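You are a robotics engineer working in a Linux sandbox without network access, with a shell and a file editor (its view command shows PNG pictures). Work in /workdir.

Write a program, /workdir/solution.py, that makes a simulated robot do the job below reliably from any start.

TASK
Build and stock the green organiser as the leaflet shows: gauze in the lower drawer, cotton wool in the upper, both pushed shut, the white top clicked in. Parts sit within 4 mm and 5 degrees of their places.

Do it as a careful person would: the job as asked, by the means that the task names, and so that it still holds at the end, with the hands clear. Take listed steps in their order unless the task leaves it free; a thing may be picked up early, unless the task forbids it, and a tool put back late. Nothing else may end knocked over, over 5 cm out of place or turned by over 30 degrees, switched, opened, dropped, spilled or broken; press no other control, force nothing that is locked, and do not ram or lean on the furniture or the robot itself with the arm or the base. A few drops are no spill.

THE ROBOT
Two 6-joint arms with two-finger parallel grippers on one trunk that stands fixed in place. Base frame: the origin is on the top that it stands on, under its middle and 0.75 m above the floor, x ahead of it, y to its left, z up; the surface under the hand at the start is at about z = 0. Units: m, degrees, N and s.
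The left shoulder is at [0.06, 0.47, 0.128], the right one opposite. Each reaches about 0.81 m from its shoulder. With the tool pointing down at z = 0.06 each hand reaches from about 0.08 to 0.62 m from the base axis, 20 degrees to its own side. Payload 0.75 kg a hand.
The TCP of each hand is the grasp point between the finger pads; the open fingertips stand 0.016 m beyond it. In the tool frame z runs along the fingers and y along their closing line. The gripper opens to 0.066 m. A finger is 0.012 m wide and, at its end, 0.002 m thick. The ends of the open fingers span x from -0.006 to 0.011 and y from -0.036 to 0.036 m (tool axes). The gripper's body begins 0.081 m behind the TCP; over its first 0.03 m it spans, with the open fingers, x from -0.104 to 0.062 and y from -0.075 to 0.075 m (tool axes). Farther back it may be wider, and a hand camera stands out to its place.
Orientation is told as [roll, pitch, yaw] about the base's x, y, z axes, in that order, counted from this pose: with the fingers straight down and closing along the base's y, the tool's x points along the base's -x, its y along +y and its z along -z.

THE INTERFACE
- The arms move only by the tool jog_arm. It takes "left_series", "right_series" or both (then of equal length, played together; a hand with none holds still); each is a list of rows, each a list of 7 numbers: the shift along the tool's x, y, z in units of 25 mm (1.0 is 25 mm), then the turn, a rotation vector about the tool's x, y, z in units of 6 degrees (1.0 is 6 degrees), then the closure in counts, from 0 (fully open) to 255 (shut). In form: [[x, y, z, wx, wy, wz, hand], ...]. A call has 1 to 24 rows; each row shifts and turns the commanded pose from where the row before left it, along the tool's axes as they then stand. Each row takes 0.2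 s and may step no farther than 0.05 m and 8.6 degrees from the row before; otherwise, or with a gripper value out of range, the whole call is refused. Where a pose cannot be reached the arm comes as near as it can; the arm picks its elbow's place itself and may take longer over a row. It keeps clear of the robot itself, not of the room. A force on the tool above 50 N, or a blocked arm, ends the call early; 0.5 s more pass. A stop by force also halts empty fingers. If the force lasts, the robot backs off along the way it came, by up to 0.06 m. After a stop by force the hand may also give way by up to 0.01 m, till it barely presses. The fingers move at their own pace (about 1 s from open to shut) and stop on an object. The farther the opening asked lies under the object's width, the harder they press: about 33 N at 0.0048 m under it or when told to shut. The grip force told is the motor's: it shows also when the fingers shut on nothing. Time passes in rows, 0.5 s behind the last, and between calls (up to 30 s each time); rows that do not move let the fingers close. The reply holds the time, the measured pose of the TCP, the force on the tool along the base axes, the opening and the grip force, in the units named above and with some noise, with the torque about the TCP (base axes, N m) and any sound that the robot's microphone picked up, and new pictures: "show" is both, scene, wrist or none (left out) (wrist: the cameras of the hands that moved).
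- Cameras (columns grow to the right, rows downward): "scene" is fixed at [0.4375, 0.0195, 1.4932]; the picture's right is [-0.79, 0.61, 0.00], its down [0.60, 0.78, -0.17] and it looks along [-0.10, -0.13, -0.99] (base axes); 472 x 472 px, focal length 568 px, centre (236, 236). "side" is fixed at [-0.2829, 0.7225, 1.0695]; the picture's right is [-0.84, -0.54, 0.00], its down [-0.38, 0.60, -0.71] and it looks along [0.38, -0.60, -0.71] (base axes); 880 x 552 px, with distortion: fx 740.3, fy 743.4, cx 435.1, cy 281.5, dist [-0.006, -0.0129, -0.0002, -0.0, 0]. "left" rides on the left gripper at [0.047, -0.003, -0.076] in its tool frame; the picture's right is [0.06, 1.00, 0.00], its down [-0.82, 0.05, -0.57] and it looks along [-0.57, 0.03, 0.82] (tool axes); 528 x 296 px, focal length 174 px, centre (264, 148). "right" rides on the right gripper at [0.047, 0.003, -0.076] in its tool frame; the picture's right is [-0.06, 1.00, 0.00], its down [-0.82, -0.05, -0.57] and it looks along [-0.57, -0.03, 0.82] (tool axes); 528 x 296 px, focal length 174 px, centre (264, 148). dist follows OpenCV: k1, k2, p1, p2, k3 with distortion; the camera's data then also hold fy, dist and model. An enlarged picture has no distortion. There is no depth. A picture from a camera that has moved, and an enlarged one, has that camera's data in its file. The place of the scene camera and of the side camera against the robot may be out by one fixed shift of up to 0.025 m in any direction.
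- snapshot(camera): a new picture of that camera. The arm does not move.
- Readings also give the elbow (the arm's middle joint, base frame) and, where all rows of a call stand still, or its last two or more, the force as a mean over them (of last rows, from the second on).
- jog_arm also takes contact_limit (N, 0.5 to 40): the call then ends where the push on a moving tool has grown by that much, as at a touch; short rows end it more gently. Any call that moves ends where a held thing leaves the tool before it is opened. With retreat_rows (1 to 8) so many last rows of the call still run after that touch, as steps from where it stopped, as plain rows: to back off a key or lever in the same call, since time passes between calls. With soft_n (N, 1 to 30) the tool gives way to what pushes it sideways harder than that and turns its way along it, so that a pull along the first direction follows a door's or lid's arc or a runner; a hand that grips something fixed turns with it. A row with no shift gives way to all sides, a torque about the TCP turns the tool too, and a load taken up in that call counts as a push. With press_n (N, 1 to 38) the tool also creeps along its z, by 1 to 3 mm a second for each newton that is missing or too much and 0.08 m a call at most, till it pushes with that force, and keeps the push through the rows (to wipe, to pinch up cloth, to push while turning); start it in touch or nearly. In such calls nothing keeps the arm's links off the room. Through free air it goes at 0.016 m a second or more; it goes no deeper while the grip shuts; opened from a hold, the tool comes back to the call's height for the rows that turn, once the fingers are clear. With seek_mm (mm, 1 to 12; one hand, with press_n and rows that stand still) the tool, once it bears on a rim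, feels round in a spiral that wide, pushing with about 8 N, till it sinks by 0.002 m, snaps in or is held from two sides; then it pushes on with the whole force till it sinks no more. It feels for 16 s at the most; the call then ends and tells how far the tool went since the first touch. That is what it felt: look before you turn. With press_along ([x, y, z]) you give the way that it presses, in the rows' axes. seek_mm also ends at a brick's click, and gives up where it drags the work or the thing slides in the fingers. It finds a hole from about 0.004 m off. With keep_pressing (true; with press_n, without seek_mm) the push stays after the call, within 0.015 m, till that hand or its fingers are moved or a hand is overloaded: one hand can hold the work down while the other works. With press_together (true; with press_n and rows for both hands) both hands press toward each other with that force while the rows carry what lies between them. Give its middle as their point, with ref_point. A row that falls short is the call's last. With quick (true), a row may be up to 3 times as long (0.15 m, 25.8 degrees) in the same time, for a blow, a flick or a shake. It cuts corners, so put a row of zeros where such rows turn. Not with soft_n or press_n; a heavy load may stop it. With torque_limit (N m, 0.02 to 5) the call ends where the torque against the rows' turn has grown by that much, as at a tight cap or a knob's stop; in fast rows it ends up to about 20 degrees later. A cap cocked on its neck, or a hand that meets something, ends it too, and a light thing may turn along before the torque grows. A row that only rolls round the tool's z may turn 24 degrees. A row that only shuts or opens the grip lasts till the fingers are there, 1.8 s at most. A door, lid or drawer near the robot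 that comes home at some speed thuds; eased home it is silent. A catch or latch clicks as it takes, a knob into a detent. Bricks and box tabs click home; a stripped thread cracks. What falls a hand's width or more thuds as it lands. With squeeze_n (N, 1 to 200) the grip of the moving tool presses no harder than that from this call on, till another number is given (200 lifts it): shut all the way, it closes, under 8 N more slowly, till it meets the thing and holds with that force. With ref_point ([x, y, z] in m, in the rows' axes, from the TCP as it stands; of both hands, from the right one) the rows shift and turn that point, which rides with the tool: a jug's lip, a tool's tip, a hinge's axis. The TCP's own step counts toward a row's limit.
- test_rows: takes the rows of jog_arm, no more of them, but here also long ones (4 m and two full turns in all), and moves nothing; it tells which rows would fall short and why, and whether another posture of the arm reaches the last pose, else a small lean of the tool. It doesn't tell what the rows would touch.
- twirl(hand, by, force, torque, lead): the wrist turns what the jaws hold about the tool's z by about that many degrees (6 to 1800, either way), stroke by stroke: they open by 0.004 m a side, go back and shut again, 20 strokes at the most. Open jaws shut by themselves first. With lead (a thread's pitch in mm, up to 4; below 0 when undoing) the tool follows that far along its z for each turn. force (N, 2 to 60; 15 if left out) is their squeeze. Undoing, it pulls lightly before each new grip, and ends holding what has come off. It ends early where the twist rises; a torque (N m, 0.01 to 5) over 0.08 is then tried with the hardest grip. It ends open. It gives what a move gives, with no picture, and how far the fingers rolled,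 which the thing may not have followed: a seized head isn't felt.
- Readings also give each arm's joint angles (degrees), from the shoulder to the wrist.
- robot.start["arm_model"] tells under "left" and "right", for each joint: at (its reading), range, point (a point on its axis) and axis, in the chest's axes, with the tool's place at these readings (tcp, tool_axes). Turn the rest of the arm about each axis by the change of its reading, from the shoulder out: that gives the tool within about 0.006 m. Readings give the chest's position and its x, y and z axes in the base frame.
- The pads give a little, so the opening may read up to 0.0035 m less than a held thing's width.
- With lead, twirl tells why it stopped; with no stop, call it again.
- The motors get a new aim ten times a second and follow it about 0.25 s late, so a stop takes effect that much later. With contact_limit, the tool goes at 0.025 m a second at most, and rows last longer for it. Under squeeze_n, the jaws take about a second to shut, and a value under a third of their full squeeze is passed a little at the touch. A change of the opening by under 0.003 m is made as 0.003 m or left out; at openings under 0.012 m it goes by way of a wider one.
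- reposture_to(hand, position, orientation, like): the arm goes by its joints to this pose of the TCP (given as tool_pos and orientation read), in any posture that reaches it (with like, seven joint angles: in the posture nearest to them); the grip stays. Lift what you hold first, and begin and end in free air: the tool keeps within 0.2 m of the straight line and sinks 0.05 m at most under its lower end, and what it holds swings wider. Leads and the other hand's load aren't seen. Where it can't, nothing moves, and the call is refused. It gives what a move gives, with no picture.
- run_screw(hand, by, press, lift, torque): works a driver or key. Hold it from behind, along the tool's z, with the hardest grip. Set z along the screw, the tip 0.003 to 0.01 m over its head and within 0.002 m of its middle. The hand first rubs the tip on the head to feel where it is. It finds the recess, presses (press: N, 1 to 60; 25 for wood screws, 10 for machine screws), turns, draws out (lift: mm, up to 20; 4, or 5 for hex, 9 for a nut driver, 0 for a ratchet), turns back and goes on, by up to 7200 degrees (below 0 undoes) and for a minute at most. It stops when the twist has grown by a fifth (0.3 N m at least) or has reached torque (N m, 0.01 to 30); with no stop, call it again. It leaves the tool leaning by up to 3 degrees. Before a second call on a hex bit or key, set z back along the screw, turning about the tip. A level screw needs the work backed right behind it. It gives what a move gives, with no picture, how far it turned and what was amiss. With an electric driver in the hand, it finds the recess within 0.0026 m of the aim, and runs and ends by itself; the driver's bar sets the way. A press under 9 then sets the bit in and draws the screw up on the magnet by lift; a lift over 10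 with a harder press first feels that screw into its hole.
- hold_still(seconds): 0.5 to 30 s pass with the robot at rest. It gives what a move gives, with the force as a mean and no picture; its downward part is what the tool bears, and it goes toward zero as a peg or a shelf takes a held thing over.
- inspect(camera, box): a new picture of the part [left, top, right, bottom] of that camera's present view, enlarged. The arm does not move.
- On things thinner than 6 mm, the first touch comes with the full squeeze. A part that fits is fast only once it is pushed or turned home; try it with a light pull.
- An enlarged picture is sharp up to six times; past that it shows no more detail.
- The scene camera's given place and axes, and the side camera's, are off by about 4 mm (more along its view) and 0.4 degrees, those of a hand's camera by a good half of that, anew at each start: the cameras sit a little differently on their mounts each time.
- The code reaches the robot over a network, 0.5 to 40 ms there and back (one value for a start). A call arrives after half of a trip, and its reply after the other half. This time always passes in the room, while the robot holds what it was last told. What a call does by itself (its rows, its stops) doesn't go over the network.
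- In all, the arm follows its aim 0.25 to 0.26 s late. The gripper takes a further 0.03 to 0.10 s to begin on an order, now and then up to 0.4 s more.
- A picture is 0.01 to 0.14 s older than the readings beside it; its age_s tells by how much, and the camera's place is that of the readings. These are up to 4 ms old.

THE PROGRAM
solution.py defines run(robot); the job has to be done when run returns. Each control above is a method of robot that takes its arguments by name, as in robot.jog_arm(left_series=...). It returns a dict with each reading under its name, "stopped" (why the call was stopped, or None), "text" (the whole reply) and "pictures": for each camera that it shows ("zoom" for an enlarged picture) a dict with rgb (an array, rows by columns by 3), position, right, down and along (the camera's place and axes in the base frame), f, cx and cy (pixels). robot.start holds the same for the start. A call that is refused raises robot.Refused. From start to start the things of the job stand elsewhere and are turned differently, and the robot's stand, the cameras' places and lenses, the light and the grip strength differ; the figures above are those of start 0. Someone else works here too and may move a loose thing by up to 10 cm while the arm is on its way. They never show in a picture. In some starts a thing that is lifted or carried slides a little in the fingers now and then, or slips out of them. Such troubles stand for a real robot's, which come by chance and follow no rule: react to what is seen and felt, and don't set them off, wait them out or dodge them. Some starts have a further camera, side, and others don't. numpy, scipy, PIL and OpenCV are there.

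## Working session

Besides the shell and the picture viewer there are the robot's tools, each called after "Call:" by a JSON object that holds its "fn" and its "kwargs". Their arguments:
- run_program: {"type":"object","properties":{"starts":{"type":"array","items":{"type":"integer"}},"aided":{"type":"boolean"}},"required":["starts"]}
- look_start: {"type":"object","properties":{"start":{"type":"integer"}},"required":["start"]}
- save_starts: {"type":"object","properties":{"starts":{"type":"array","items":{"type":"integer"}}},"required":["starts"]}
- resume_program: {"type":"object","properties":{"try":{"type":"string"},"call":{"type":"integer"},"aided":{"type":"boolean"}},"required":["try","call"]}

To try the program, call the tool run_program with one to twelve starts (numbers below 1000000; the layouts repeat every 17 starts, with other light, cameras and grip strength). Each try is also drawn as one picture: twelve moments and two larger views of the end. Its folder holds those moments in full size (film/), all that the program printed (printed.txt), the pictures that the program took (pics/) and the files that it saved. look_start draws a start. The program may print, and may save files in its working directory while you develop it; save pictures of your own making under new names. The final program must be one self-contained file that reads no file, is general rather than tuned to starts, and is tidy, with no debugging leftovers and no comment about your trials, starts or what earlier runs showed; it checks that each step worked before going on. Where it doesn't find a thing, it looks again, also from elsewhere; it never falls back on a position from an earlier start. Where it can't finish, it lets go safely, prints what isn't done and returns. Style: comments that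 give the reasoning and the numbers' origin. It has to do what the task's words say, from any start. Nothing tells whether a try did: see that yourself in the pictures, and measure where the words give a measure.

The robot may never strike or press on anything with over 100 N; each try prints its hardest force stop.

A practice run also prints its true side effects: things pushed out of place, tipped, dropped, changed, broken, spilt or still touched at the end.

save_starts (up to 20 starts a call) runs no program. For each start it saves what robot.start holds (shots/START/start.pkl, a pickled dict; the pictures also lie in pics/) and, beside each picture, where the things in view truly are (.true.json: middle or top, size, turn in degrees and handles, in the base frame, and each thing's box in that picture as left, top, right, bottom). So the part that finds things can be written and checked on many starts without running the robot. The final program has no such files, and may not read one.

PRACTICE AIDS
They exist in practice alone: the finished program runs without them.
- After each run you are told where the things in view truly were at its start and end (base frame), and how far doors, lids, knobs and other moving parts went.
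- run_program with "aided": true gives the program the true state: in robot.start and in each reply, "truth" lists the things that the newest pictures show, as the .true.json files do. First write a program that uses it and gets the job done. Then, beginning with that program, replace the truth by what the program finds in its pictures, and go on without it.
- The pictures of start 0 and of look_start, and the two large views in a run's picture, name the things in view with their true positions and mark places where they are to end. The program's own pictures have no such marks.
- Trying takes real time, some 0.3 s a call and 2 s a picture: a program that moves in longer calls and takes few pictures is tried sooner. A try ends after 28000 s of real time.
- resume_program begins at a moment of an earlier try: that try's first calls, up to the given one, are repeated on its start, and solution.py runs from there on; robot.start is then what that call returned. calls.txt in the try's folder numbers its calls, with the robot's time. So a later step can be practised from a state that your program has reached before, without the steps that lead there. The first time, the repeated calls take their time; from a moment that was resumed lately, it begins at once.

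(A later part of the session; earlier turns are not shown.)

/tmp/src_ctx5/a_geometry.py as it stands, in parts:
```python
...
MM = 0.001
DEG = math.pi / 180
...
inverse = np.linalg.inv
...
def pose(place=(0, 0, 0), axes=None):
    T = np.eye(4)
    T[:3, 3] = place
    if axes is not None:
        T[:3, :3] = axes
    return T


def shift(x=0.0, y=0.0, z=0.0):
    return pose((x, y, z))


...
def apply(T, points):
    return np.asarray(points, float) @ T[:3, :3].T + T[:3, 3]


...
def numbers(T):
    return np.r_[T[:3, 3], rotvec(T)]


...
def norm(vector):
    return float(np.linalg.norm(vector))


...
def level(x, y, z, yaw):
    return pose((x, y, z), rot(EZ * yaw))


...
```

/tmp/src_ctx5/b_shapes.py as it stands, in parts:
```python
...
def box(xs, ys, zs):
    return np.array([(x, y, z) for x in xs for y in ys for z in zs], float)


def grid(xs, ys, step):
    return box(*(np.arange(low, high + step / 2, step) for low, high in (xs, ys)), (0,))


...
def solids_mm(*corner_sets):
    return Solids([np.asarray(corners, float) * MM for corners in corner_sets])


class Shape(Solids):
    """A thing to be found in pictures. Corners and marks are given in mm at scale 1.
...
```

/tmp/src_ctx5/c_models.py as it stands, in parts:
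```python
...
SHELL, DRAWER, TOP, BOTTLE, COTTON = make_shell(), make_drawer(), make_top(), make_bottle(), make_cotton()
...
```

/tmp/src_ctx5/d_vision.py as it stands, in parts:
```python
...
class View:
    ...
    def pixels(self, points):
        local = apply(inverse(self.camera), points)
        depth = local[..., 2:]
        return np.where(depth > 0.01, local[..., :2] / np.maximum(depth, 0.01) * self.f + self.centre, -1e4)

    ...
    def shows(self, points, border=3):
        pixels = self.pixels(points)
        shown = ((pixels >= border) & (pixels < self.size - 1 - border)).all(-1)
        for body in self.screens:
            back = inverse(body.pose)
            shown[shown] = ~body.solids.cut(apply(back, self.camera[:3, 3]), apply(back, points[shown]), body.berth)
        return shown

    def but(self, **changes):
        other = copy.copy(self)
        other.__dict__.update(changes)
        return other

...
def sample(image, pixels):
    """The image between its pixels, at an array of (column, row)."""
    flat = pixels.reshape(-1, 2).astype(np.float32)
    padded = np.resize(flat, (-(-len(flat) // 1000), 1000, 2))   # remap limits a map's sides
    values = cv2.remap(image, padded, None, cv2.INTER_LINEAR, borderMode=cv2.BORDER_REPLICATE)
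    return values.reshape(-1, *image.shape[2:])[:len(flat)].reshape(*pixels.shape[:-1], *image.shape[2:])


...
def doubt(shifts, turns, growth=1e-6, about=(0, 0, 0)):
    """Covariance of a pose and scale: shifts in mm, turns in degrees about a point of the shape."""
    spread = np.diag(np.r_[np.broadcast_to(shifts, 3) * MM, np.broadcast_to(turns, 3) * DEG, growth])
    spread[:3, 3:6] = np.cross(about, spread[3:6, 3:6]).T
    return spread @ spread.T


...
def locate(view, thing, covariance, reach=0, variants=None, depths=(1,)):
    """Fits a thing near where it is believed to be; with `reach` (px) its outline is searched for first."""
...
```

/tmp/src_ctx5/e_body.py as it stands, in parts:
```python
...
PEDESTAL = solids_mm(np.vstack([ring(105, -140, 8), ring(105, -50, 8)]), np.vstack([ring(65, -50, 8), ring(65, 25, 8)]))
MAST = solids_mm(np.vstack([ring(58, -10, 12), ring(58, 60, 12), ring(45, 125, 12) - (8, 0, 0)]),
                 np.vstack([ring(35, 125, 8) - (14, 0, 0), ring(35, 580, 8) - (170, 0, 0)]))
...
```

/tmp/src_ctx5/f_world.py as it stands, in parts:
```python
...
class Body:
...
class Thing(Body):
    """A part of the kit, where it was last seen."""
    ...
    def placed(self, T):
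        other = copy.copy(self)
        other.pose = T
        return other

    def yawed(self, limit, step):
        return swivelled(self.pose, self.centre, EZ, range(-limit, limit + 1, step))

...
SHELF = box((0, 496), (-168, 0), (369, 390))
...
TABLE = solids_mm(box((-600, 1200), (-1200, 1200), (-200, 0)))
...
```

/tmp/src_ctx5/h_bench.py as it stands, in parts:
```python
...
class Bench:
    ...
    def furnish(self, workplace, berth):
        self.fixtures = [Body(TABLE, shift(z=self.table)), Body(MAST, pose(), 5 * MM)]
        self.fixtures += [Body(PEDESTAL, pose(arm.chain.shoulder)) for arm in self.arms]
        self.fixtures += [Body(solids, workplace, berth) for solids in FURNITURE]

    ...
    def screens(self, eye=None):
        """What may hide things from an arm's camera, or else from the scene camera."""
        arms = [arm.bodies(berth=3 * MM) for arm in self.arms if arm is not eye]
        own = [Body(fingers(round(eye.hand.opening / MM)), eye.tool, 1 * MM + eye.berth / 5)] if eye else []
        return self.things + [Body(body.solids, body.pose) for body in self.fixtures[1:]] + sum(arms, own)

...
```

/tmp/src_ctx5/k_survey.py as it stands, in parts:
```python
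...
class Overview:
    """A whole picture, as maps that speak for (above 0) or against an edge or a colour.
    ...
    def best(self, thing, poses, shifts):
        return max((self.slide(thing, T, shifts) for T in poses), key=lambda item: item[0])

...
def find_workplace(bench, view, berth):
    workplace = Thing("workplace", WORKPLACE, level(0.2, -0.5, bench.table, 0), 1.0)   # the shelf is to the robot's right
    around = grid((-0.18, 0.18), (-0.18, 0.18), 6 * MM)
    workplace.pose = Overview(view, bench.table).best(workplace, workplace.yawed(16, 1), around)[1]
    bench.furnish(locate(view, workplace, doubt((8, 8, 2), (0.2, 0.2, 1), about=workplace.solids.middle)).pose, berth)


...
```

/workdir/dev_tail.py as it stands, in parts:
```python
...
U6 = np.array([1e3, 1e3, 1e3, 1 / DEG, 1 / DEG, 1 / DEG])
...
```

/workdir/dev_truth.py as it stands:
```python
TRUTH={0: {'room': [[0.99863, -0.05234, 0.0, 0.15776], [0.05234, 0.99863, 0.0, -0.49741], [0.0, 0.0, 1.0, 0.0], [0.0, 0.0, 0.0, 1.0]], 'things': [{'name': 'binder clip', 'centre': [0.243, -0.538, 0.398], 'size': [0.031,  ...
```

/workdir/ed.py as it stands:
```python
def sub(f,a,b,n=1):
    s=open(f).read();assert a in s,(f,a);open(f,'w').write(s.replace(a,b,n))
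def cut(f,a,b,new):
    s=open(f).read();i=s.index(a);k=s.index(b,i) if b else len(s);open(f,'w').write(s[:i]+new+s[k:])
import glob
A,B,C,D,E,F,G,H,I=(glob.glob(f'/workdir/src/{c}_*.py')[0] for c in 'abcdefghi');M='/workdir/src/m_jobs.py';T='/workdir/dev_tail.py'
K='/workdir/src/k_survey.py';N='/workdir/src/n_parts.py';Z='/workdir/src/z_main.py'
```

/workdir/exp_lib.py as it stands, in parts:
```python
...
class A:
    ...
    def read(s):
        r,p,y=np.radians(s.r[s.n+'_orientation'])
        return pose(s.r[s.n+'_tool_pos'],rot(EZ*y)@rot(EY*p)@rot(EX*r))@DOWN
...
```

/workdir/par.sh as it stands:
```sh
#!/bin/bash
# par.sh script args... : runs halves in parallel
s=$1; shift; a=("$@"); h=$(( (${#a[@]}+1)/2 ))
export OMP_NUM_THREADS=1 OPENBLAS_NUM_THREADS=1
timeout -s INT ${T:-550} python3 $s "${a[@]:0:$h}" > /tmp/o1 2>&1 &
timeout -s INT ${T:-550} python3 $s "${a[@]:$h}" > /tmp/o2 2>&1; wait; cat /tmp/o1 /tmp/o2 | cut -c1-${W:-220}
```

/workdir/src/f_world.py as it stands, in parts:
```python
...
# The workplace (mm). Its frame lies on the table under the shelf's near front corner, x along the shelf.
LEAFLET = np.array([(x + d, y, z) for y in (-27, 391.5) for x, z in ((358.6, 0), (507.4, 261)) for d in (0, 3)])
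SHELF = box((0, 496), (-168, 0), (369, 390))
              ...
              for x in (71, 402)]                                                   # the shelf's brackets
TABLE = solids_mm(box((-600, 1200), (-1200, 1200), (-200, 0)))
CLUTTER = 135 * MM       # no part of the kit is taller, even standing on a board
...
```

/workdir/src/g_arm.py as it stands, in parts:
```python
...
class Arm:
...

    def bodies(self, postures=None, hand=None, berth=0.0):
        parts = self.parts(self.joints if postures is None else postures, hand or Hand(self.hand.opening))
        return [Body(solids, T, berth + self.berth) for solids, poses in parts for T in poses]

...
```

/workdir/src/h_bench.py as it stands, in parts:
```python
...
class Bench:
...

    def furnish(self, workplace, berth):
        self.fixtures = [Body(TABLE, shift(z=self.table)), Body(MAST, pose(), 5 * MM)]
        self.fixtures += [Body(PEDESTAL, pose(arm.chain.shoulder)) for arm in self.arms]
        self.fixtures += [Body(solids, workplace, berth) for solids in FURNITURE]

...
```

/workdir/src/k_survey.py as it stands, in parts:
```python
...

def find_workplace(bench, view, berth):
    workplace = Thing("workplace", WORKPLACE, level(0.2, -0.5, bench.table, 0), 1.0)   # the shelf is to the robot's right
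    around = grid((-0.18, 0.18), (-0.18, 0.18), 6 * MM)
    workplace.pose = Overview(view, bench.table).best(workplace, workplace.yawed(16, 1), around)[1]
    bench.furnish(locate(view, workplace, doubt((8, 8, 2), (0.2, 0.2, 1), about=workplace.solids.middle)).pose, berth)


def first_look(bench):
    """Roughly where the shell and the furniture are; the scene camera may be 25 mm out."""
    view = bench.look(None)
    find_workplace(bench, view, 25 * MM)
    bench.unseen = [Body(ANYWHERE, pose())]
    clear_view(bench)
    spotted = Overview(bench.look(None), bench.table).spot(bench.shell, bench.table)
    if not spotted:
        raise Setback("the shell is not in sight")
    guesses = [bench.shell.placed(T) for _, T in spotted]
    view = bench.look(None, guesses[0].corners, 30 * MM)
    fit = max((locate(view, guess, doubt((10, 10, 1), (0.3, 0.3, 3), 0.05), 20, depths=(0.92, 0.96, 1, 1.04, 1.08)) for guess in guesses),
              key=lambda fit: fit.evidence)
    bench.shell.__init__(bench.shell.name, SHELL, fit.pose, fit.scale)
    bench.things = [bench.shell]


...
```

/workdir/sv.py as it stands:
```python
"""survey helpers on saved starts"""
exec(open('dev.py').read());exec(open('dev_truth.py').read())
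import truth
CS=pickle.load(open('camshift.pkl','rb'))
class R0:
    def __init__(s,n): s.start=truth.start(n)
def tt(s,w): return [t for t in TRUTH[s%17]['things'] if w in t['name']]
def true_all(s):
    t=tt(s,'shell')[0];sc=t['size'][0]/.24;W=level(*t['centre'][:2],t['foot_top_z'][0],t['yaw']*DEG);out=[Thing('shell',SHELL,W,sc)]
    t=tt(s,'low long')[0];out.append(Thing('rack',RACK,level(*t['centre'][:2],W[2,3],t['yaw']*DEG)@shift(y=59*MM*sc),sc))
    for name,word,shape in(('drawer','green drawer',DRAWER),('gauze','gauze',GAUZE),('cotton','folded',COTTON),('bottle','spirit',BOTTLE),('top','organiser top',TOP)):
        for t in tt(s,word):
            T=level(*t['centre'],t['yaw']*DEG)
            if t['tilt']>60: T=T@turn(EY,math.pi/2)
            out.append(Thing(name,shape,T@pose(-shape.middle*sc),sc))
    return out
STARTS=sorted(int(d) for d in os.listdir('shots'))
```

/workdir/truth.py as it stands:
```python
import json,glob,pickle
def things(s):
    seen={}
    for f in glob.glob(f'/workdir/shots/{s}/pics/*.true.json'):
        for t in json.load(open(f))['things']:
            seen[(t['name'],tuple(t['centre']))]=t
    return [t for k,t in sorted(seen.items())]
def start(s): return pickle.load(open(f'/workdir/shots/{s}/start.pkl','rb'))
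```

```bash
cd /workdir && cat > an22.py <<'EOF'
exec(open('sv.py').read())
print(sorted({t['name'] for s in range(17) for t in TRUTH[s]['things']}))
for s in range(17):
    c=[t for t in TRUTH[s]['things'] if t['name']=='binder clip'];b=tt(s,'brush');db=tt(s,'drawer board');sh=tt(s,'shell')[0]
    if c and b:
        d=np.subtract(b[0]['centre'],c[0]['centre']);print(s,f'{norm(d[:2])*1e3:.1f} dir {math.degrees(math.atan2(d[1],d[0])):.1f}',c[0]['yaw'],b[0]['yaw'],c[0]['foot_top_z'][0]-sh['foot_top_z'][0],[(x['size'],x['yaw']) for x in db],round(sh['size'][0]/.24,3))
    else: print(s,len(c),len(b))
EOF
python3 an22.py
```

```text
['binder clip', 'binder clip jaw', 'clear tape', 'divider board', 'drawer board', 'folded cotton wool', 'gauze pack', 'glue stick', 'green drawer', 'green organiser shell', 'low long divider', 'low short divider', 'makeup brush', 'muscle gel tube', 'oil dropper bottle', 'organiser top', 'surgical spirit bottle', 'tall long divider', 'tall short divider', 'white plastic pouch']
0 295.3 dir 2.5 -9.0 1.0 0.389 [([0.237, 0.323, 0.009], -90.0)] 1.021
1 1 0
2 1 0
3 1 0
4 1 0
5 1 0
6 1 0
7 1 0
8 1 0
9 1 0
10 1 0
11 1 0
12 1 0
13 1 0
14 1 0
15 1 0
16 1 0
```

```bash
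cd /workdir && python3 an21.py 25 8 26 33 >/dev/null; python3 - <<'EOF'
exec(open('sv.py').read())
for s in range(17):
    print(s,[(t['name'][:9],t['centre'],t['yaw']) for t in TRUTH[s]['things'] if t['name'] in('clear tape','glue stick','muscle gel tube','oil dropper bottle','binder clip','makeup brush')])
EOF
```

```text
0 [('binder cl', [0.243, -0.538, 0.398], -9.0), ('makeup br', [0.538, -0.525, 0.407], 1.0)]
1 [('binder cl', [0.277, -0.483, 0.396], -9.0), ('muscle ge', [0.338, -0.565, 0.443], -179.0)]
2 [('binder cl', [0.33, -0.493, 0.395], -7.0), ('clear tap', [0.338, 0.371, 0.007], None), ('glue stic', [0.314, -0.576, 0.434], -177.0)]
3 [('binder cl', [0.311, -0.477, 0.396], -8.0)]
4 [('binder cl', [0.275, -0.498, 0.396], -10.0)]
5 [('binder cl', [0.353, -0.449, 0.389], -4.0), ('clear tap', [0.308, 0.415, 0.001], None)]
6 [('binder cl', [0.327, -0.444, 0.389], -5.0), ('glue stic', [0.315, -0.528, 0.433], -175.0)]
7 [('binder cl', [0.28, -0.471, 0.394], -10.0)]
8 [('binder cl', [0.279, -0.501, 0.39], -10.0), ('glue stic', [0.258, -0.583, 0.433], 180.0)]
9 [('binder cl', [0.257, -0.506, 0.397], -15.0)]
10 [('binder cl', [0.323, -0.513, 0.395], -5.0), ('clear tap', [0.29, 0.35, 0.006], None)]
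11 [('binder cl', [0.268, -0.512, 0.398], -13.0), ('muscle ge', [0.324, -0.597, 0.449], 177.0), ('oil dropp', [0.394, -0.6, 0.432], -175.0)]
12 [('binder cl', [0.26, -0.51, 0.396], -13.0)]
13 [('binder cl', [0.338, -0.444, 0.391], -5.0)]
14 [('binder cl', [0.276, -0.567, 0.399], -12.0)]
15 [('binder cl', [0.322, -0.53, 0.394], -5.0), ('glue stic', [0.308, -0.614, 0.432], -175.0)]
16 [('binder cl', [0.25, -0.502, 0.392], -14.0), ('clear tap', [0.359, 0.356, 0.004], None), ('muscle ge', [0.304, -0.588, 0.441], 176.0)]
```

View /workdir/v/a25.png

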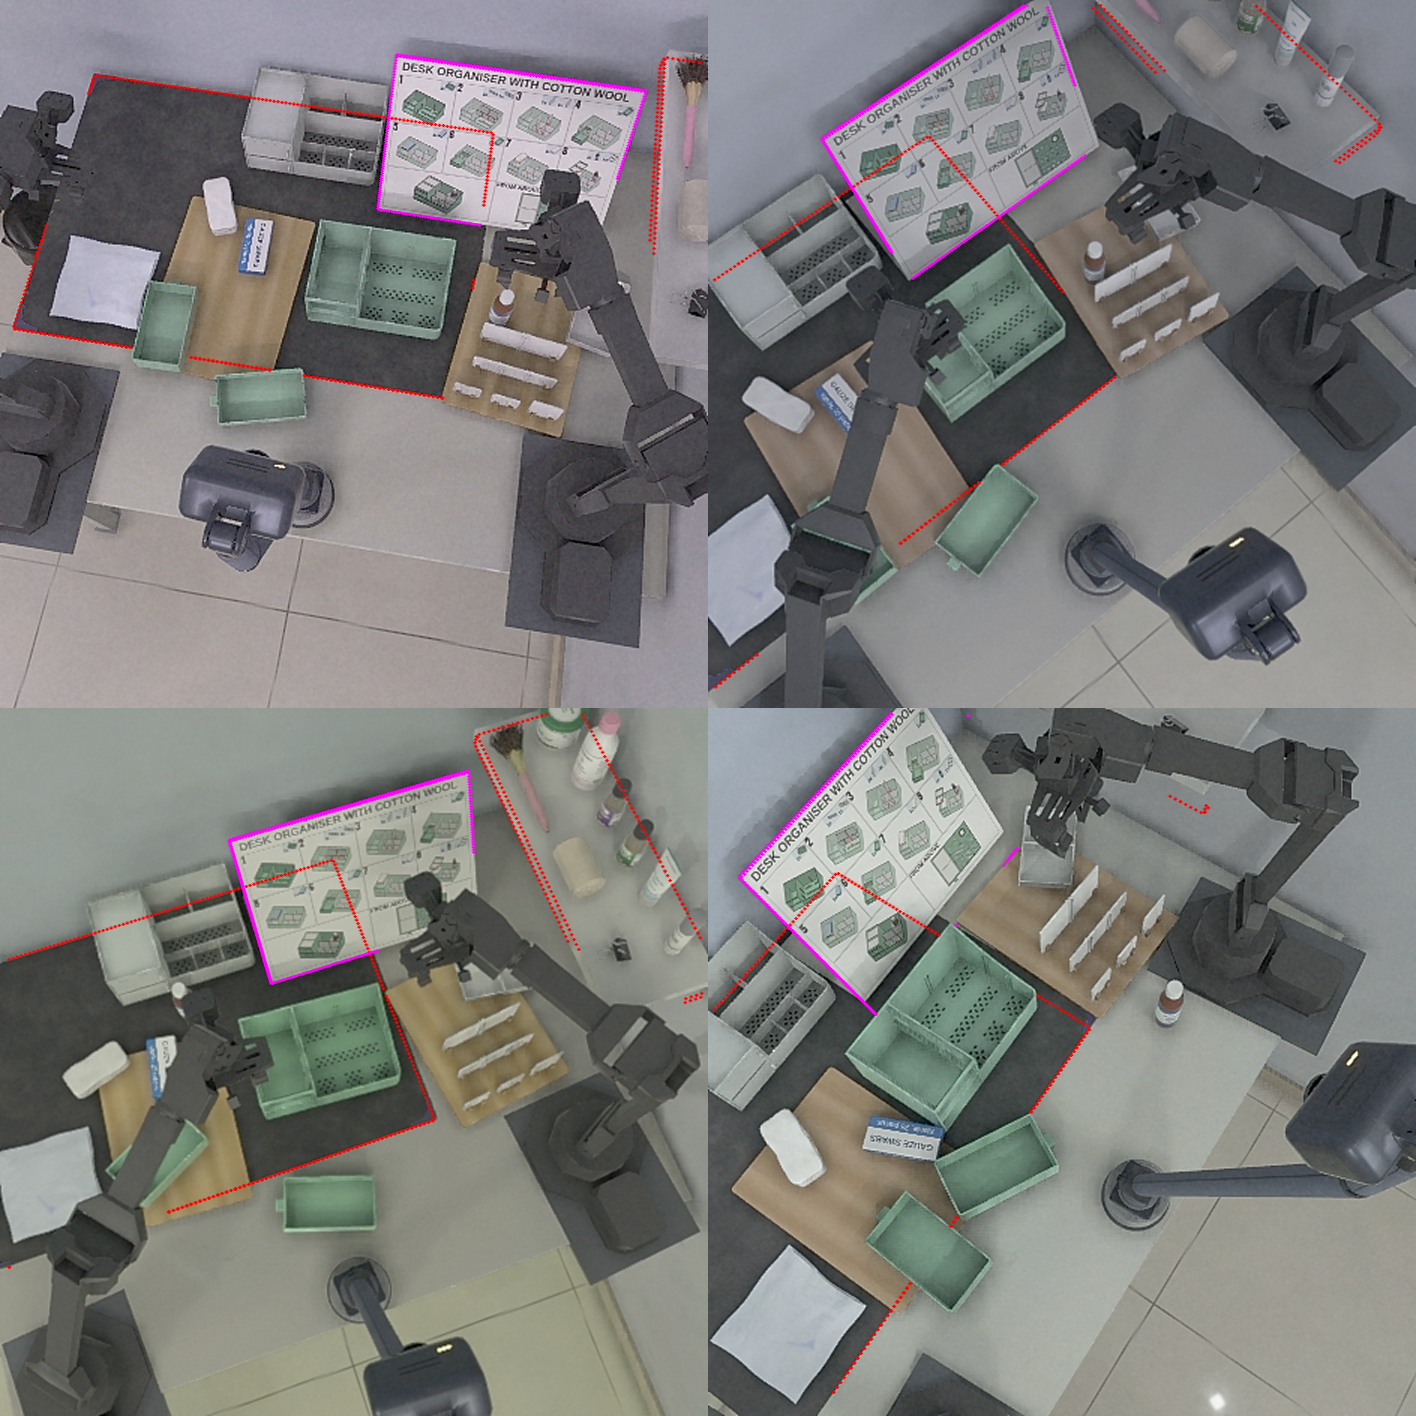

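```bash
cd /workdir && cat > an23.py <<'EOF'
exec(open('sv.py').read())
def room(s):
    t=[t for t in TRUTH[s%17]['things'] if t['name']=='binder clip'][0];W=true_all(s)[0].pose
    return level(*t['centre'][:2],W[2,3],(t['yaw']+10)*DEG)@shift(-.083,.045,0)
def aligned(s):
    b=Bench(R0(s));TT=true_all(s)
    v=b.lenses['scene'];v.screens=b.screens()
    f=locate(v,TT[0],doubt(20,.4),14,None,(.98,1,1.02));v.camera=pose(TT[0].centre-TT[0].placed(f.pose).centre)@v.camera;b.table=TT[0].pose[2,3]
    return b,v,TT
if __name__=='__main__':
  acc={0:[],1:[]};cams={}
  for s in STARTS:
    b,v,TT=aligned(s);cams[s]=v.camera
    for k,(z,xs,ys,st) in enumerate(((0,(-.1,.7),(-.25,1.15),.002),(.389,(-.1,.7),(-.3,.1),.002))):
        X,Y=np.meshgrid(np.arange(xs[1],xs[0],-st),np.arange(ys[1],ys[0],-st),indexing='ij');P=apply(room(s),np.dstack([X,Y,X*0+z]))
        im=sample(v.rgb,v.pixels(P));im=im/np.percentile(v.rgb,90,axis=(0,1))*190;im[~v.but(screens=[]).shows(P)]=np.nan;acc[k].append(im)
  pickle.dump(cams,open('cams.pkl','wb'))
  out=[]
  for k,ys in((0,(-.25,1.15)),(1,(-.3,.1))):
    im=np.nan_to_num(np.nanmedian(acc[k],0)).clip(0,255).astype('u1')[...,::-1];np.save(f'v/med{k}.npy',im);im=cv2.resize(im,None,fx=2,fy=2,interpolation=cv2.INTER_CUBIC)
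    for x in np.arange(0,.7,.1):
        for y in np.arange(-.2,1.11,.1): cv2.circle(im,(int((ys[1]-y)*1000+1),int((.7-x)*1000+1)),2 if abs(x*y)>1e-9 else 3,(0,0,255),-1)
    out.append(im)
  cv2.imwrite('v/a.png',np.hstack(out))
EOF
python3 an23.py 2>&1 | tail -3
```

```text
/workdir/an23.py:20: RuntimeWarning: All-NaN slice encountered
  im=np.nan_to_num(np.nanmedian(acc[k],0)).clip(0,255).astype('u1')[...,::-1];np.save(f'v/med{k}.npy',im);im=cv2.resize(im,None,fx=2,fy=2,interpolation=cv2.INTER_CUBIC)
```

View /workdir/v/a.png

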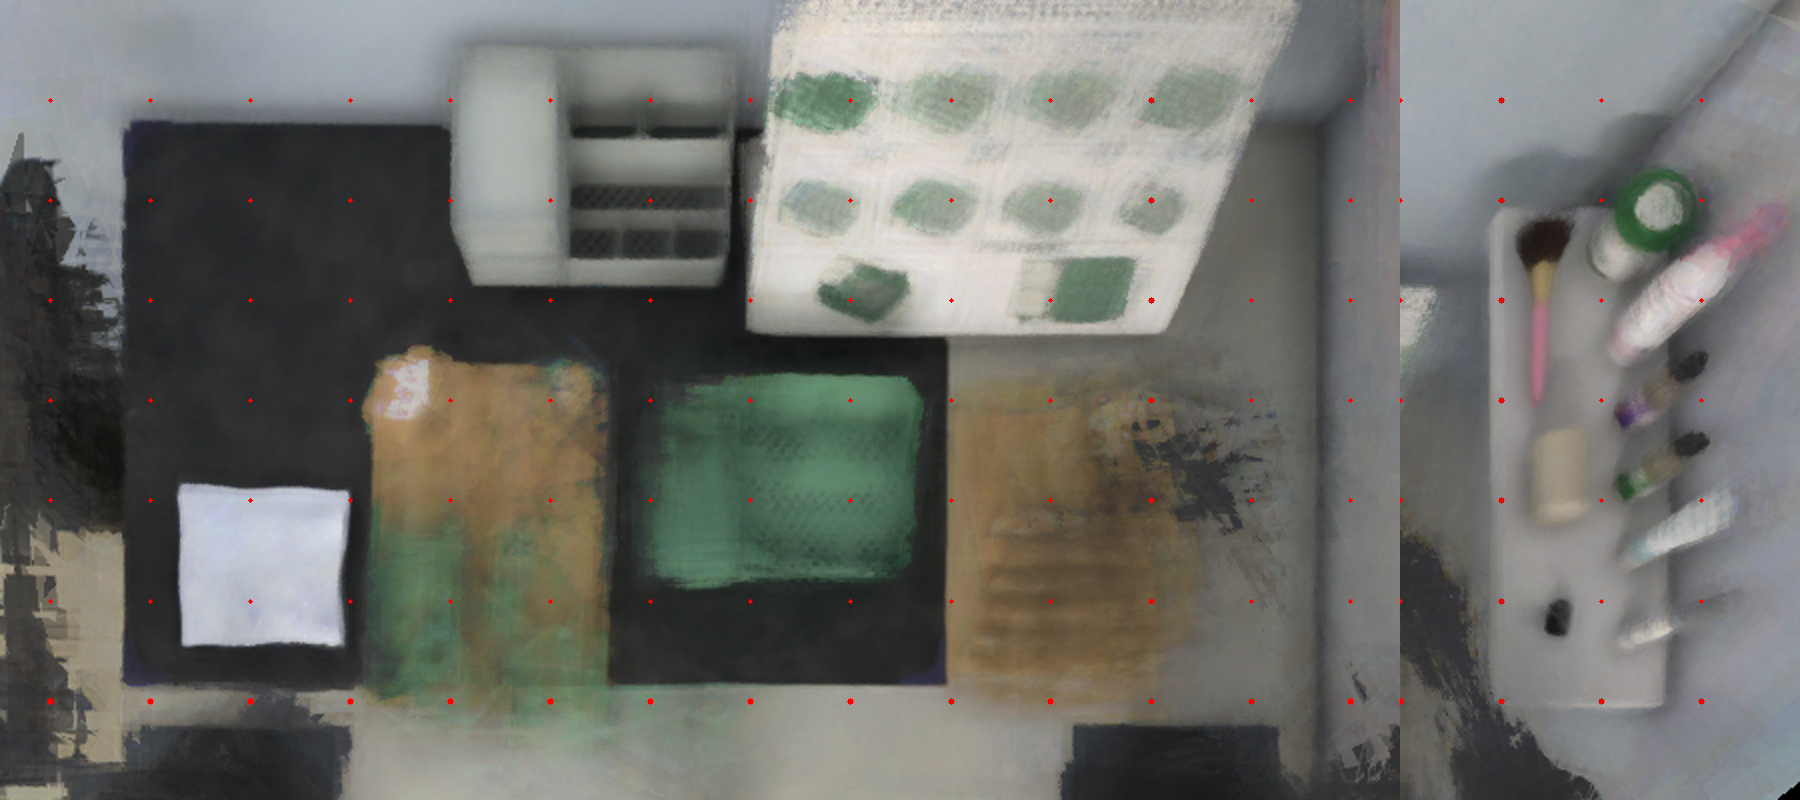

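```bash
cd /workdir && cat > /tmp/p.py <<'EOF'
from ed import *
cut(F,'LEAFLET = np.array','TABLE = solids_mm','''SHELF = box((-6, 492), (-168, 0), (369, 390))
MAT = box((17, 576), (204, 1027), (-0.5, 0))
WORKPLACE = Shape([SHELF, MAT], lambda x, y, z: "black" if z < 1 else "any", spacing=8)
FURNITURE = [solids_mm(SHELF, box((30, 492), (-168, -90), (390, 520)), box((50, 492), (-90, -15), (390, 440))),
             solids_mm(box((408, 576), (418, 690), (0, 113))),                      # the finished sample
             solids_mm(box((-300, 620), (-200, -168), (0, 700))), solids_mm(box((576, 620), (-200, 1200), (0, 700)))]
FURNITURE += [solids_mm([(x + d, y, z) for d in (-10, 10) for y, z in ((-168, 227), (-150, 227), (-168, 369), (-30, 369))])
              for x in (66, 397)]                                                   # the shelf's brackets
LEAFLET = Shape([[(x + d, y, z) for y in (-209, 209) for x, z in ((0, 0), (149, 261)) for d in (0, 3)]], "white", spacing=8)
''')
cut(K,'def find_workplace','def first_look','''def find_workplace(bench, view, berth):
    """Finds the mat and the shelf, which is to the robot's right, and then the leaflet, which stands between them."""
    def find(name, shape, T, scales, reach, turns):
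        overview, around = Overview(view, bench.table), grid((-reach, reach), (-reach, reach), 6 * MM)
        things = [Thing(name, shape, T, scale, berth) for scale in scales]
        (_, T), thing = max(((overview.best(thing, thing.yawed(turns, 1), around), thing) for thing in things), key=lambda item: item[0][0])
        fit = locate(view, thing.placed(T), doubt((6, 6, 1), (0.2, 0.2, 1), 1e-3 + np.std(scales) / 2, thing.solids.middle))
        return Thing(name, shape, fit.pose, fit.scale, berth)

    workplace = find("workplace", WORKPLACE, level(0.2, -0.45, bench.table, 0), [1], 0.18, 16).pose
    bench.furnish(workplace, find("leaflet", LEAFLET, workplace @ shift(0.36, 0.18), np.arange(0.92, 1.2, 0.04), 0.06, 6))


''')
cut(H,'    def furnish','    def bodies','''    def furnish(self, workplace, leaflet):
        self.fixtures = [Body(TABLE, shift(z=self.table)), Body(MAST, pose(), 5 * MM), leaflet]
        self.fixtures += [Body(PEDESTAL, pose(arm.chain.shoulder)) for arm in self.arms]
        self.fixtures += [Body(solids, workplace, leaflet.berth) for solids in FURNITURE]

''')
EOF
PYTHONPATH=. python3 /tmp/p.py; cat > an19.py <<'EOF'
exec(open('an23.py').read().split("if __name__")[0])
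out={}
for s in map(int,sys.argv[1:]):
    b,v,TT=aligned(s);R=room(s);t0=time.time()
    find_workplace(b,v,0);r1=b.fixtures[-1].pose;L=b.fixtures[2];P=np.array([(0,0,.37),(.4,0,.37)])
    print(s,s%17,((apply(r1,P)-apply(R,P))[:,:2].ravel()*1e3).round(),(numbers(inverse(R)@L.pose)*U6)[[0,1,5]].round(),f'{L.scale:.2f} {time.time()-t0:.0f}s')
    pickle.dump((inverse(R)@L.pose,L.scale),open(f'/tmp/lf{s}.pkl','wb'))
EOF
./par.sh an19.py $(seq 0 50) | sort -k2,2n | awk '{printf "%s%s", $0, (NR%3? " | ":"\n")}' | sed 's/  */ /g; s/\. / /g'
```

```text
0 0 [ 3 -3 3 -5.] [357 198 -3.] 1.00 1s | 17 0 [ -4 -57 -4 -61.] [360 176 5.] 1.03 1s | 34 0 [-3 -2 -3 -6.] [359 197 -3.] 1.00 1s
1 1 [3 0 3 0.] [357 192 3.] 0.99 1s | 18 1 [0 7 0 6.] [355 187 2.] 1.00 1s | 35 1 [ -1 142 -1 140.] [319 276 -6.] 1.17 1s
19 2 [ -6 169 -6 166.] [382 312 -6.] 0.96 1s | 2 2 [ -8 172 -8 169.] [386 309 -5.] 0.94 1s | 36 2 [-3 1 -3 -5.] [367 192 -2.] 0.99 1s
20 3 [12 1 12 -2.] [357 170 -1.] 1.00 1s | 3 3 [-136 93 -140 20.] [323 186 -7.] 1.00 1s | 37 3 [3 0 3 6.] [354 171 -0.] 1.00 1s
21 4 [10 -3 10 -0.] [358 187 2.] 1.01 1s | 38 4 [ 2 -3 2 1.] [360 189 2.] 1.01 1s | 4 4 [-4 1 -4 -1.] [358 184 1.] 1.00 1s
22 5 [-6 1 -5 -1.] [363 196 1.] 1.00 1s | 39 5 [ -0 -42 -0 -43.] [362 197 1.] 1.00 1s | 5 5 [-1 36 -1 35.] [363 193 1.] 0.99 1s
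23 6 [ 10 -39 8 -27.] [359 165 1.] 1.00 1s | 40 6 [-2 -4 -2 -1.] [363 158 1.] 0.99 1s | 6 6 [-2 -2 -3 1.] [359 165 1.] 1.00 1s
24 7 [18 21 18 48.] [365 204 0.] 0.99 1s | 41 7 [-5 3 -5 3.] [365 202 -0.] 1.00 1s | 7 7 [-2 0 -2 4.] [368 202 0.] 1.00 1s
25 8 [-4 64 -4 58.] [370 203 -1.] 0.99 1s | 42 8 [ 1 -3 1 -3.] [372 203 -0.] 1.00 1s | 8 8 [-0 0 -0 -2.] [370 203 -0.] 0.99 1s
26 9 [-0 0 -0 -1.] [363 195 -1.] 1.00 1s | 43 9 [ 9 52 9 53.] [363 194 -1.] 1.01 1s | 9 9 [1 9 1 9.] [369 189 -0.] 1.00 1s
10 10 [15 -4 15 -0.] [367 199 0.] 0.99 1s | 27 10 [ 2 -2 2 4.] [367 199 0.] 0.99 1s | 44 10 [-4 -1 -4 -2.] [365 205 0.] 0.99 1s
11 11 [ -2 100 -2 99.] [363 221 -1.] 0.92 1s | 28 11 [-3 -2 -3 0.] [366 206 0.] 1.00 1s | 45 11 [-7 2 -7 -0.] [363 204 -0.] 1.00 1s
12 12 [-2 29 -2 28.] [366 202 -0.] 1.00 1s | 29 12 [1 1 2 3.] [365 204 -0.] 1.00 1s | 46 12 [-3 2 -3 0.] [367 205 -0.] 0.99 1s
13 13 [-3 2 -3 -1.] [358 183 2.] 0.99 1s | 30 13 [-2 -2 -2 -2.] [361 179 2.] 0.99 1s | 47 13 [ 3 -41 3 -41.] [357 183 2.] 1.00 1s
14 14 [ 6 189 6 189.] [386 319 -6.] 0.93 1s | 31 14 [3 1 3 5.] [362 174 2.] 1.00 1s | 48 14 [-4 4 -4 2.] [361 169 1.] 1.00 1s
15 15 [-214 223 -218 121.] [257 267 -21.] 1.16 1s | 32 15 [-4 4 -4 -1.] [368 195 -1.] 1.00 1s | 49 15 [-2 2 -2 -0.] [369 196 -1.] 1.00 1s
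16 16 [-1 5 -1 3.] [366 203 -0.] 1.00 1s | 33 16 [-3 0 -3 -2.] [369 202 -0.] 1.00 1s | 50 16 [ 24 -17 25 10.] [368 201 -0.] 1.00 1s
```

```bash
cd /workdir && cat > an24.py <<'EOF'
exec(open('an23.py').read().split("if __name__")[0])
SM=Shape([c/MM for c in SHELL.corner_sets if np.ptp(c,axis=0).max()>.015 and np.ptp(c,axis=0)[:2].max()>.01]+[box((-120,-30),(-76,76),(2,108))],'white',spacing=5)
ims=[]
for s in map(int,sys.argv[1:]):
    b,v,TT=aligned(s);R=room(s)
    th=Thing('s',SM,R@level(.495,.553,0,-90*DEG),1.03)
    f=locate(v,th,doubt((8,8,1),(.2,.2,2),.03),8)
    print(s,s%17,(numbers(inverse(R)@f.pose)*U6)[[0,1,5]].round(),f'{f.scale:.3f} {f.match:.2f} {TT[0].scale:.2f}')
EOF
./par.sh an24.py $(seq 0 50) | sort -k2,2n | awk '{printf "%s%s", $0, (NR%3? " | ":"\n")}' | sed 's/  */ /g; s/\. / /g'
```

```text
0 0 [500 549 -90.] 1.033 0.65 1.02 | 17 0 [499 549 -90.] 1.033 0.60 1.02 | 34 0 [501 549 -91.] 1.032 0.63 1.02
1 1 [498 551 -90.] 1.011 0.60 1.02 | 18 1 [499 551 -90.] 1.020 0.70 1.02 | 35 1 [496 548 -90.] 1.014 0.59 1.02
19 2 [498 547 -90.] 1.060 0.55 1.02 | 2 2 [496 547 -91.] 1.054 0.57 1.02 | 36 2 [501 547 -91.] 1.062 0.66 1.02
20 3 [493 555 -90.] 1.074 0.55 1.13 | 3 3 [493 555 -90.] 1.065 0.60 1.13 | 37 3 [489 554 -90.] 1.061 0.56 1.13
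21 4 [495 554 -90.] 1.027 0.72 1.03 | 38 4 [494 556 -90.] 1.031 0.62 1.03 | 4 4 [496 551 -91.] 1.032 0.66 1.03
22 5 [496 551 -90.] 1.082 0.61 1.04 | 39 5 [495 551 -91.] 1.078 0.56 1.04 | 5 5 [493 554 -90.] 1.050 0.44 1.04
23 6 [490 554 -90.] 1.084 0.54 1.11 | 40 6 [492 554 -89.] 1.091 0.48 1.11 | 6 6 [492 554 -90.] 1.083 0.53 1.11
24 7 [486 554 -90.] 1.033 0.58 1.05 | 41 7 [490 554 -90.] 1.037 0.60 1.05 | 7 7 [490 555 -90.] 1.041 0.61 1.05
25 8 [502 548 -91.] 1.038 0.57 1.02 | 42 8 [499 551 -90.] 1.036 0.60 1.02 | 8 8 [498 549 -91.] 1.042 0.63 1.02
26 9 [496 549 -90.] 1.080 0.57 1.05 | 43 9 [499 549 -90.] 1.087 0.67 1.05 | 9 9 [497 550 -90.] 1.083 0.60 1.05
10 10 [492 555 -89.] 1.074 0.53 1.02 | 27 10 [492 550 -90.] 1.081 0.40 1.02 | 44 10 [493 552 -90.] 1.080 0.60 1.02
11 11 [491 553 -90.] 1.023 0.59 1.13 | 28 11 [492 554 -90.] 1.023 0.63 1.13 | 45 11 [492 552 -90.] 1.023 0.60 1.13
12 12 [494 551 -90.] 1.042 0.59 1.02 | 29 12 [492 551 -90.] 1.042 0.55 1.02 | 46 12 [494 550 -90.] 1.041 0.56 1.02
13 13 [497 549 -91.] 1.041 0.62 1.07 | 30 13 [496 553 -90.] 1.042 0.62 1.07 | 47 13 [494 551 -90.] 1.037 0.52 1.07
14 14 [494 551 -90.] 1.063 0.56 1.05 | 31 14 [491 554 -90.] 1.060 0.54 1.05 | 48 14 [496 551 -91.] 1.070 0.63 1.05
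15 15 [497 550 -90.] 1.086 0.57 1.12 | 32 15 [497 546 -91.] 1.089 0.56 1.12 | 49 15 [495 548 -91.] 1.084 0.58 1.12
16 16 [495 548 -90.] 1.051 0.54 1.14 | 33 16 [496 550 -90.] 1.055 0.67 1.14 | 50 16 [496 551 -91.] 1.054 0.65 1.14
```

```bash
cd /workdir && cat > /tmp/p.py <<'EOF'
from ed import *
cut(K,'def find_workplace','def first_look','''def find_workplace(bench, view, berth):
    """Finds the leaflet, which stands ahead and to the right, and then the mat and the shelf on its two sides."""
    def find(thing, reach, turns):
        around = grid((-reach, reach), (-reach, reach), 5 * MM)
        thing.pose = Overview(view, bench.table).best(thing, thing.yawed(turns, 1), around)[1]
        thing.pose = locate(view, thing, doubt((6, 6, 1), (0.2, 0.2, 1), about=thing.solids.middle)).pose
        view.screens.append(Body(thing.solids, thing.pose))
        return thing

    leaflet = find(Thing("leaflet", LEAFLET, shift(0.55, -0.25, bench.table), 1.0, berth), 0.2, 18)
    bench.furnish(find(Thing("workplace", WORKPLACE, leaflet.pose @ shift(-0.363, -0.183), 1.0), 0.045, 4).pose, leaflet)


''')
sub(F,'''WORKPLACE = Shape([SHELF, MAT], lambda x, y, z: "black" if z < 1 else "any", spacing=8)''','''SAMPLE = [box((415, 575), (425, 677), (0, 45)), box((415, 575), (581, 677), (45, 110))]   # a finished organiser
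WORKPLACE = Shape([SHELF, MAT, *SAMPLE], lambda x, y, z: "black" if z < 1 else "any", spacing=8)''')
sub(F,'solids_mm(box((408, 576), (418, 690), (0, 113))),                      # the finished sample','solids_mm(box((405, 576), (415, 690), (0, 120))),                      # the sample')
EOF
PYTHONPATH=. python3 /tmp/p.py; ./par.sh an19.py $(seq 0 50) | sort -k2,2n | awk '{printf "%s%s", $0, (NR%3? " | ":"\n")}' | sed 's/  */ /g; s/\. / /g; s/1.00 .s//g'
```

```text
0 0 [ 2 -3 2 -4.] [355 196 -4.]  | 17 0 [-10 13 -10 -0.] [358 197 -3.]  | 34 0 [-10 14 -10 2.] [358 196 -3.] 
1 1 [3 0 3 0.] [354 190 2.]  | 18 1 [ 28 -32 27 -5.] [355 187 2.]  | 35 1 [ 1 -4 1 -6.] [352 188 3.] 
19 2 [0 3 0 0.] [365 192 -2.]  | 2 2 [1 4 1 2.] [365 192 -2.]  | 36 2 [-2 1 -2 -4.] [366 190 -2.] 
20 3 [ 0 -3 -0 3.] [358 170 -1.]  | 3 3 [ 0 -5 -0 1.] [359 174 -0.]  | 37 3 [-2 2 -2 4.] [355 171 -0.] 
21 4 [ 8 -4 8 0.] [358 187 2.]  | 38 4 [ 4 -3 3 2.] [361 190 2.]  | 4 4 [-3 2 -3 0.] [359 185 1.] 
22 5 [-6 1 -5 -0.] [363 196 1.]  | 39 5 [-4 1 -4 -1.] [362 197 1.]  | 5 5 [-4 -1 -4 -2.] [362 196 1.] 
23 6 [-2 -4 -2 0.] [359 165 0.]  | 40 6 [-2 -4 -2 -1.] [362 167 0.]  | 6 6 [-3 -1 -3 1.] [359 165 0.] 
24 7 [-0 -1 -0 3.] [364 203 1.]  | 41 7 [-6 3 -6 3.] [365 202 -0.]  | 7 7 [-1 -0 -1 4.] [367 202 0.] 
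25 8 [-5 6 -6 -1.] [368 201 -1.]  | 42 8 [ 2 -3 2 -2.] [371 202 -0.]  | 8 8 [-1 0 -1 -2.] [369 201 -1.] 
26 9 [-0 0 -0 -1.] [364 196 -1.]  | 43 9 [ 4 -4 4 -2.] [364 195 -1.]  | 9 9 [-1 -2 -1 -3.] [368 190 -0.] 
10 10 [ 5 -6 5 -1.] [366 205 0.]  | 27 10 [-3 -1 -3 -0.] [365 203 0.]  | 44 10 [-1 -3 -1 0.] [364 203 0.] 
11 11 [-6 3 -6 3.] [362 204 -0.]  | 28 11 [-3 -2 -3 0.] [365 204 -0.]  | 45 11 [-7 1 -7 -0.] [364 205 -0.] 
12 12 [-1 10 -1 11.] [367 202 -0.]  | 29 12 [-1 2 -1 2.] [365 204 0.]  | 46 12 [-4 2 -4 0.] [366 204 -0.] 
13 13 [-4 2 -3 -2.] [356 181 1.]  | 30 13 [-1 -3 -1 -1.] [359 184 2.]  | 47 13 [-2 11 -2 11.] [357 183 2.] 
14 14 [1 1 1 1.] [359 170 1.]  | 31 14 [3 0 3 4.] [361 174 2.]  | 48 14 [-3 3 -3 2.] [361 169 1.] 
15 15 [-1 1 -1 -0.] [370 196 -1.]  | 32 15 [-4 4 -4 -1.] [367 195 -1.]  | 49 15 [-3 3 -3 -0.] [369 196 -1.] 
16 16 [-1 3 -1 1.] [365 203 -0.]  | 33 16 [-3 4 -3 1.] [369 202 -0.]  | 50 16 [-1 2 -1 1.] [368 201 -0.] 
```

```bash
cd /workdir && cat > /tmp/p.py <<'EOF'
from ed import *
sub(K,'thing.pose = locate(view, thing, doubt((6, 6, 1), (0.2, 0.2, 1), about=thing.solids.middle)).pose','thing.pose = locate(view, thing, doubt((12, 12, 1), (0.2, 0.2, 2), about=thing.solids.middle), 12, thing.yawed(4, 1)).pose')
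EOF
PYTHONPATH=. python3 /tmp/p.py; ./par.sh an19.py $(ls shots) | sed 's/[][]/ /g' | awk '{m=0;for(i=3;i<7;i++){v=$i<0?-$i:$i;if(v>m)m=v}; printf "%s:%d ", $1, m}'
```

```text
0:4 1:3 10:6 11:6 12:2 13:4 14:2 15:2 16:3 17:3 18:2 19:3 2:4 20:3 21:8 22:6 23:4 24:3 25:6 26:1 27:3 28:3 29:2 3:5 30:3 31:5 32:4 33:3 34:5 35:8 36:4 37:4 38:4 39:5 4:4 40:4 41:5 42:3 43:3 44:3 45:7 46:4 47:1 48:2 49:3 5:5 50:2 52:1 53:2 55:3 58:4 6:3 63:4 7:4 70:2 8:2 9:3 
```

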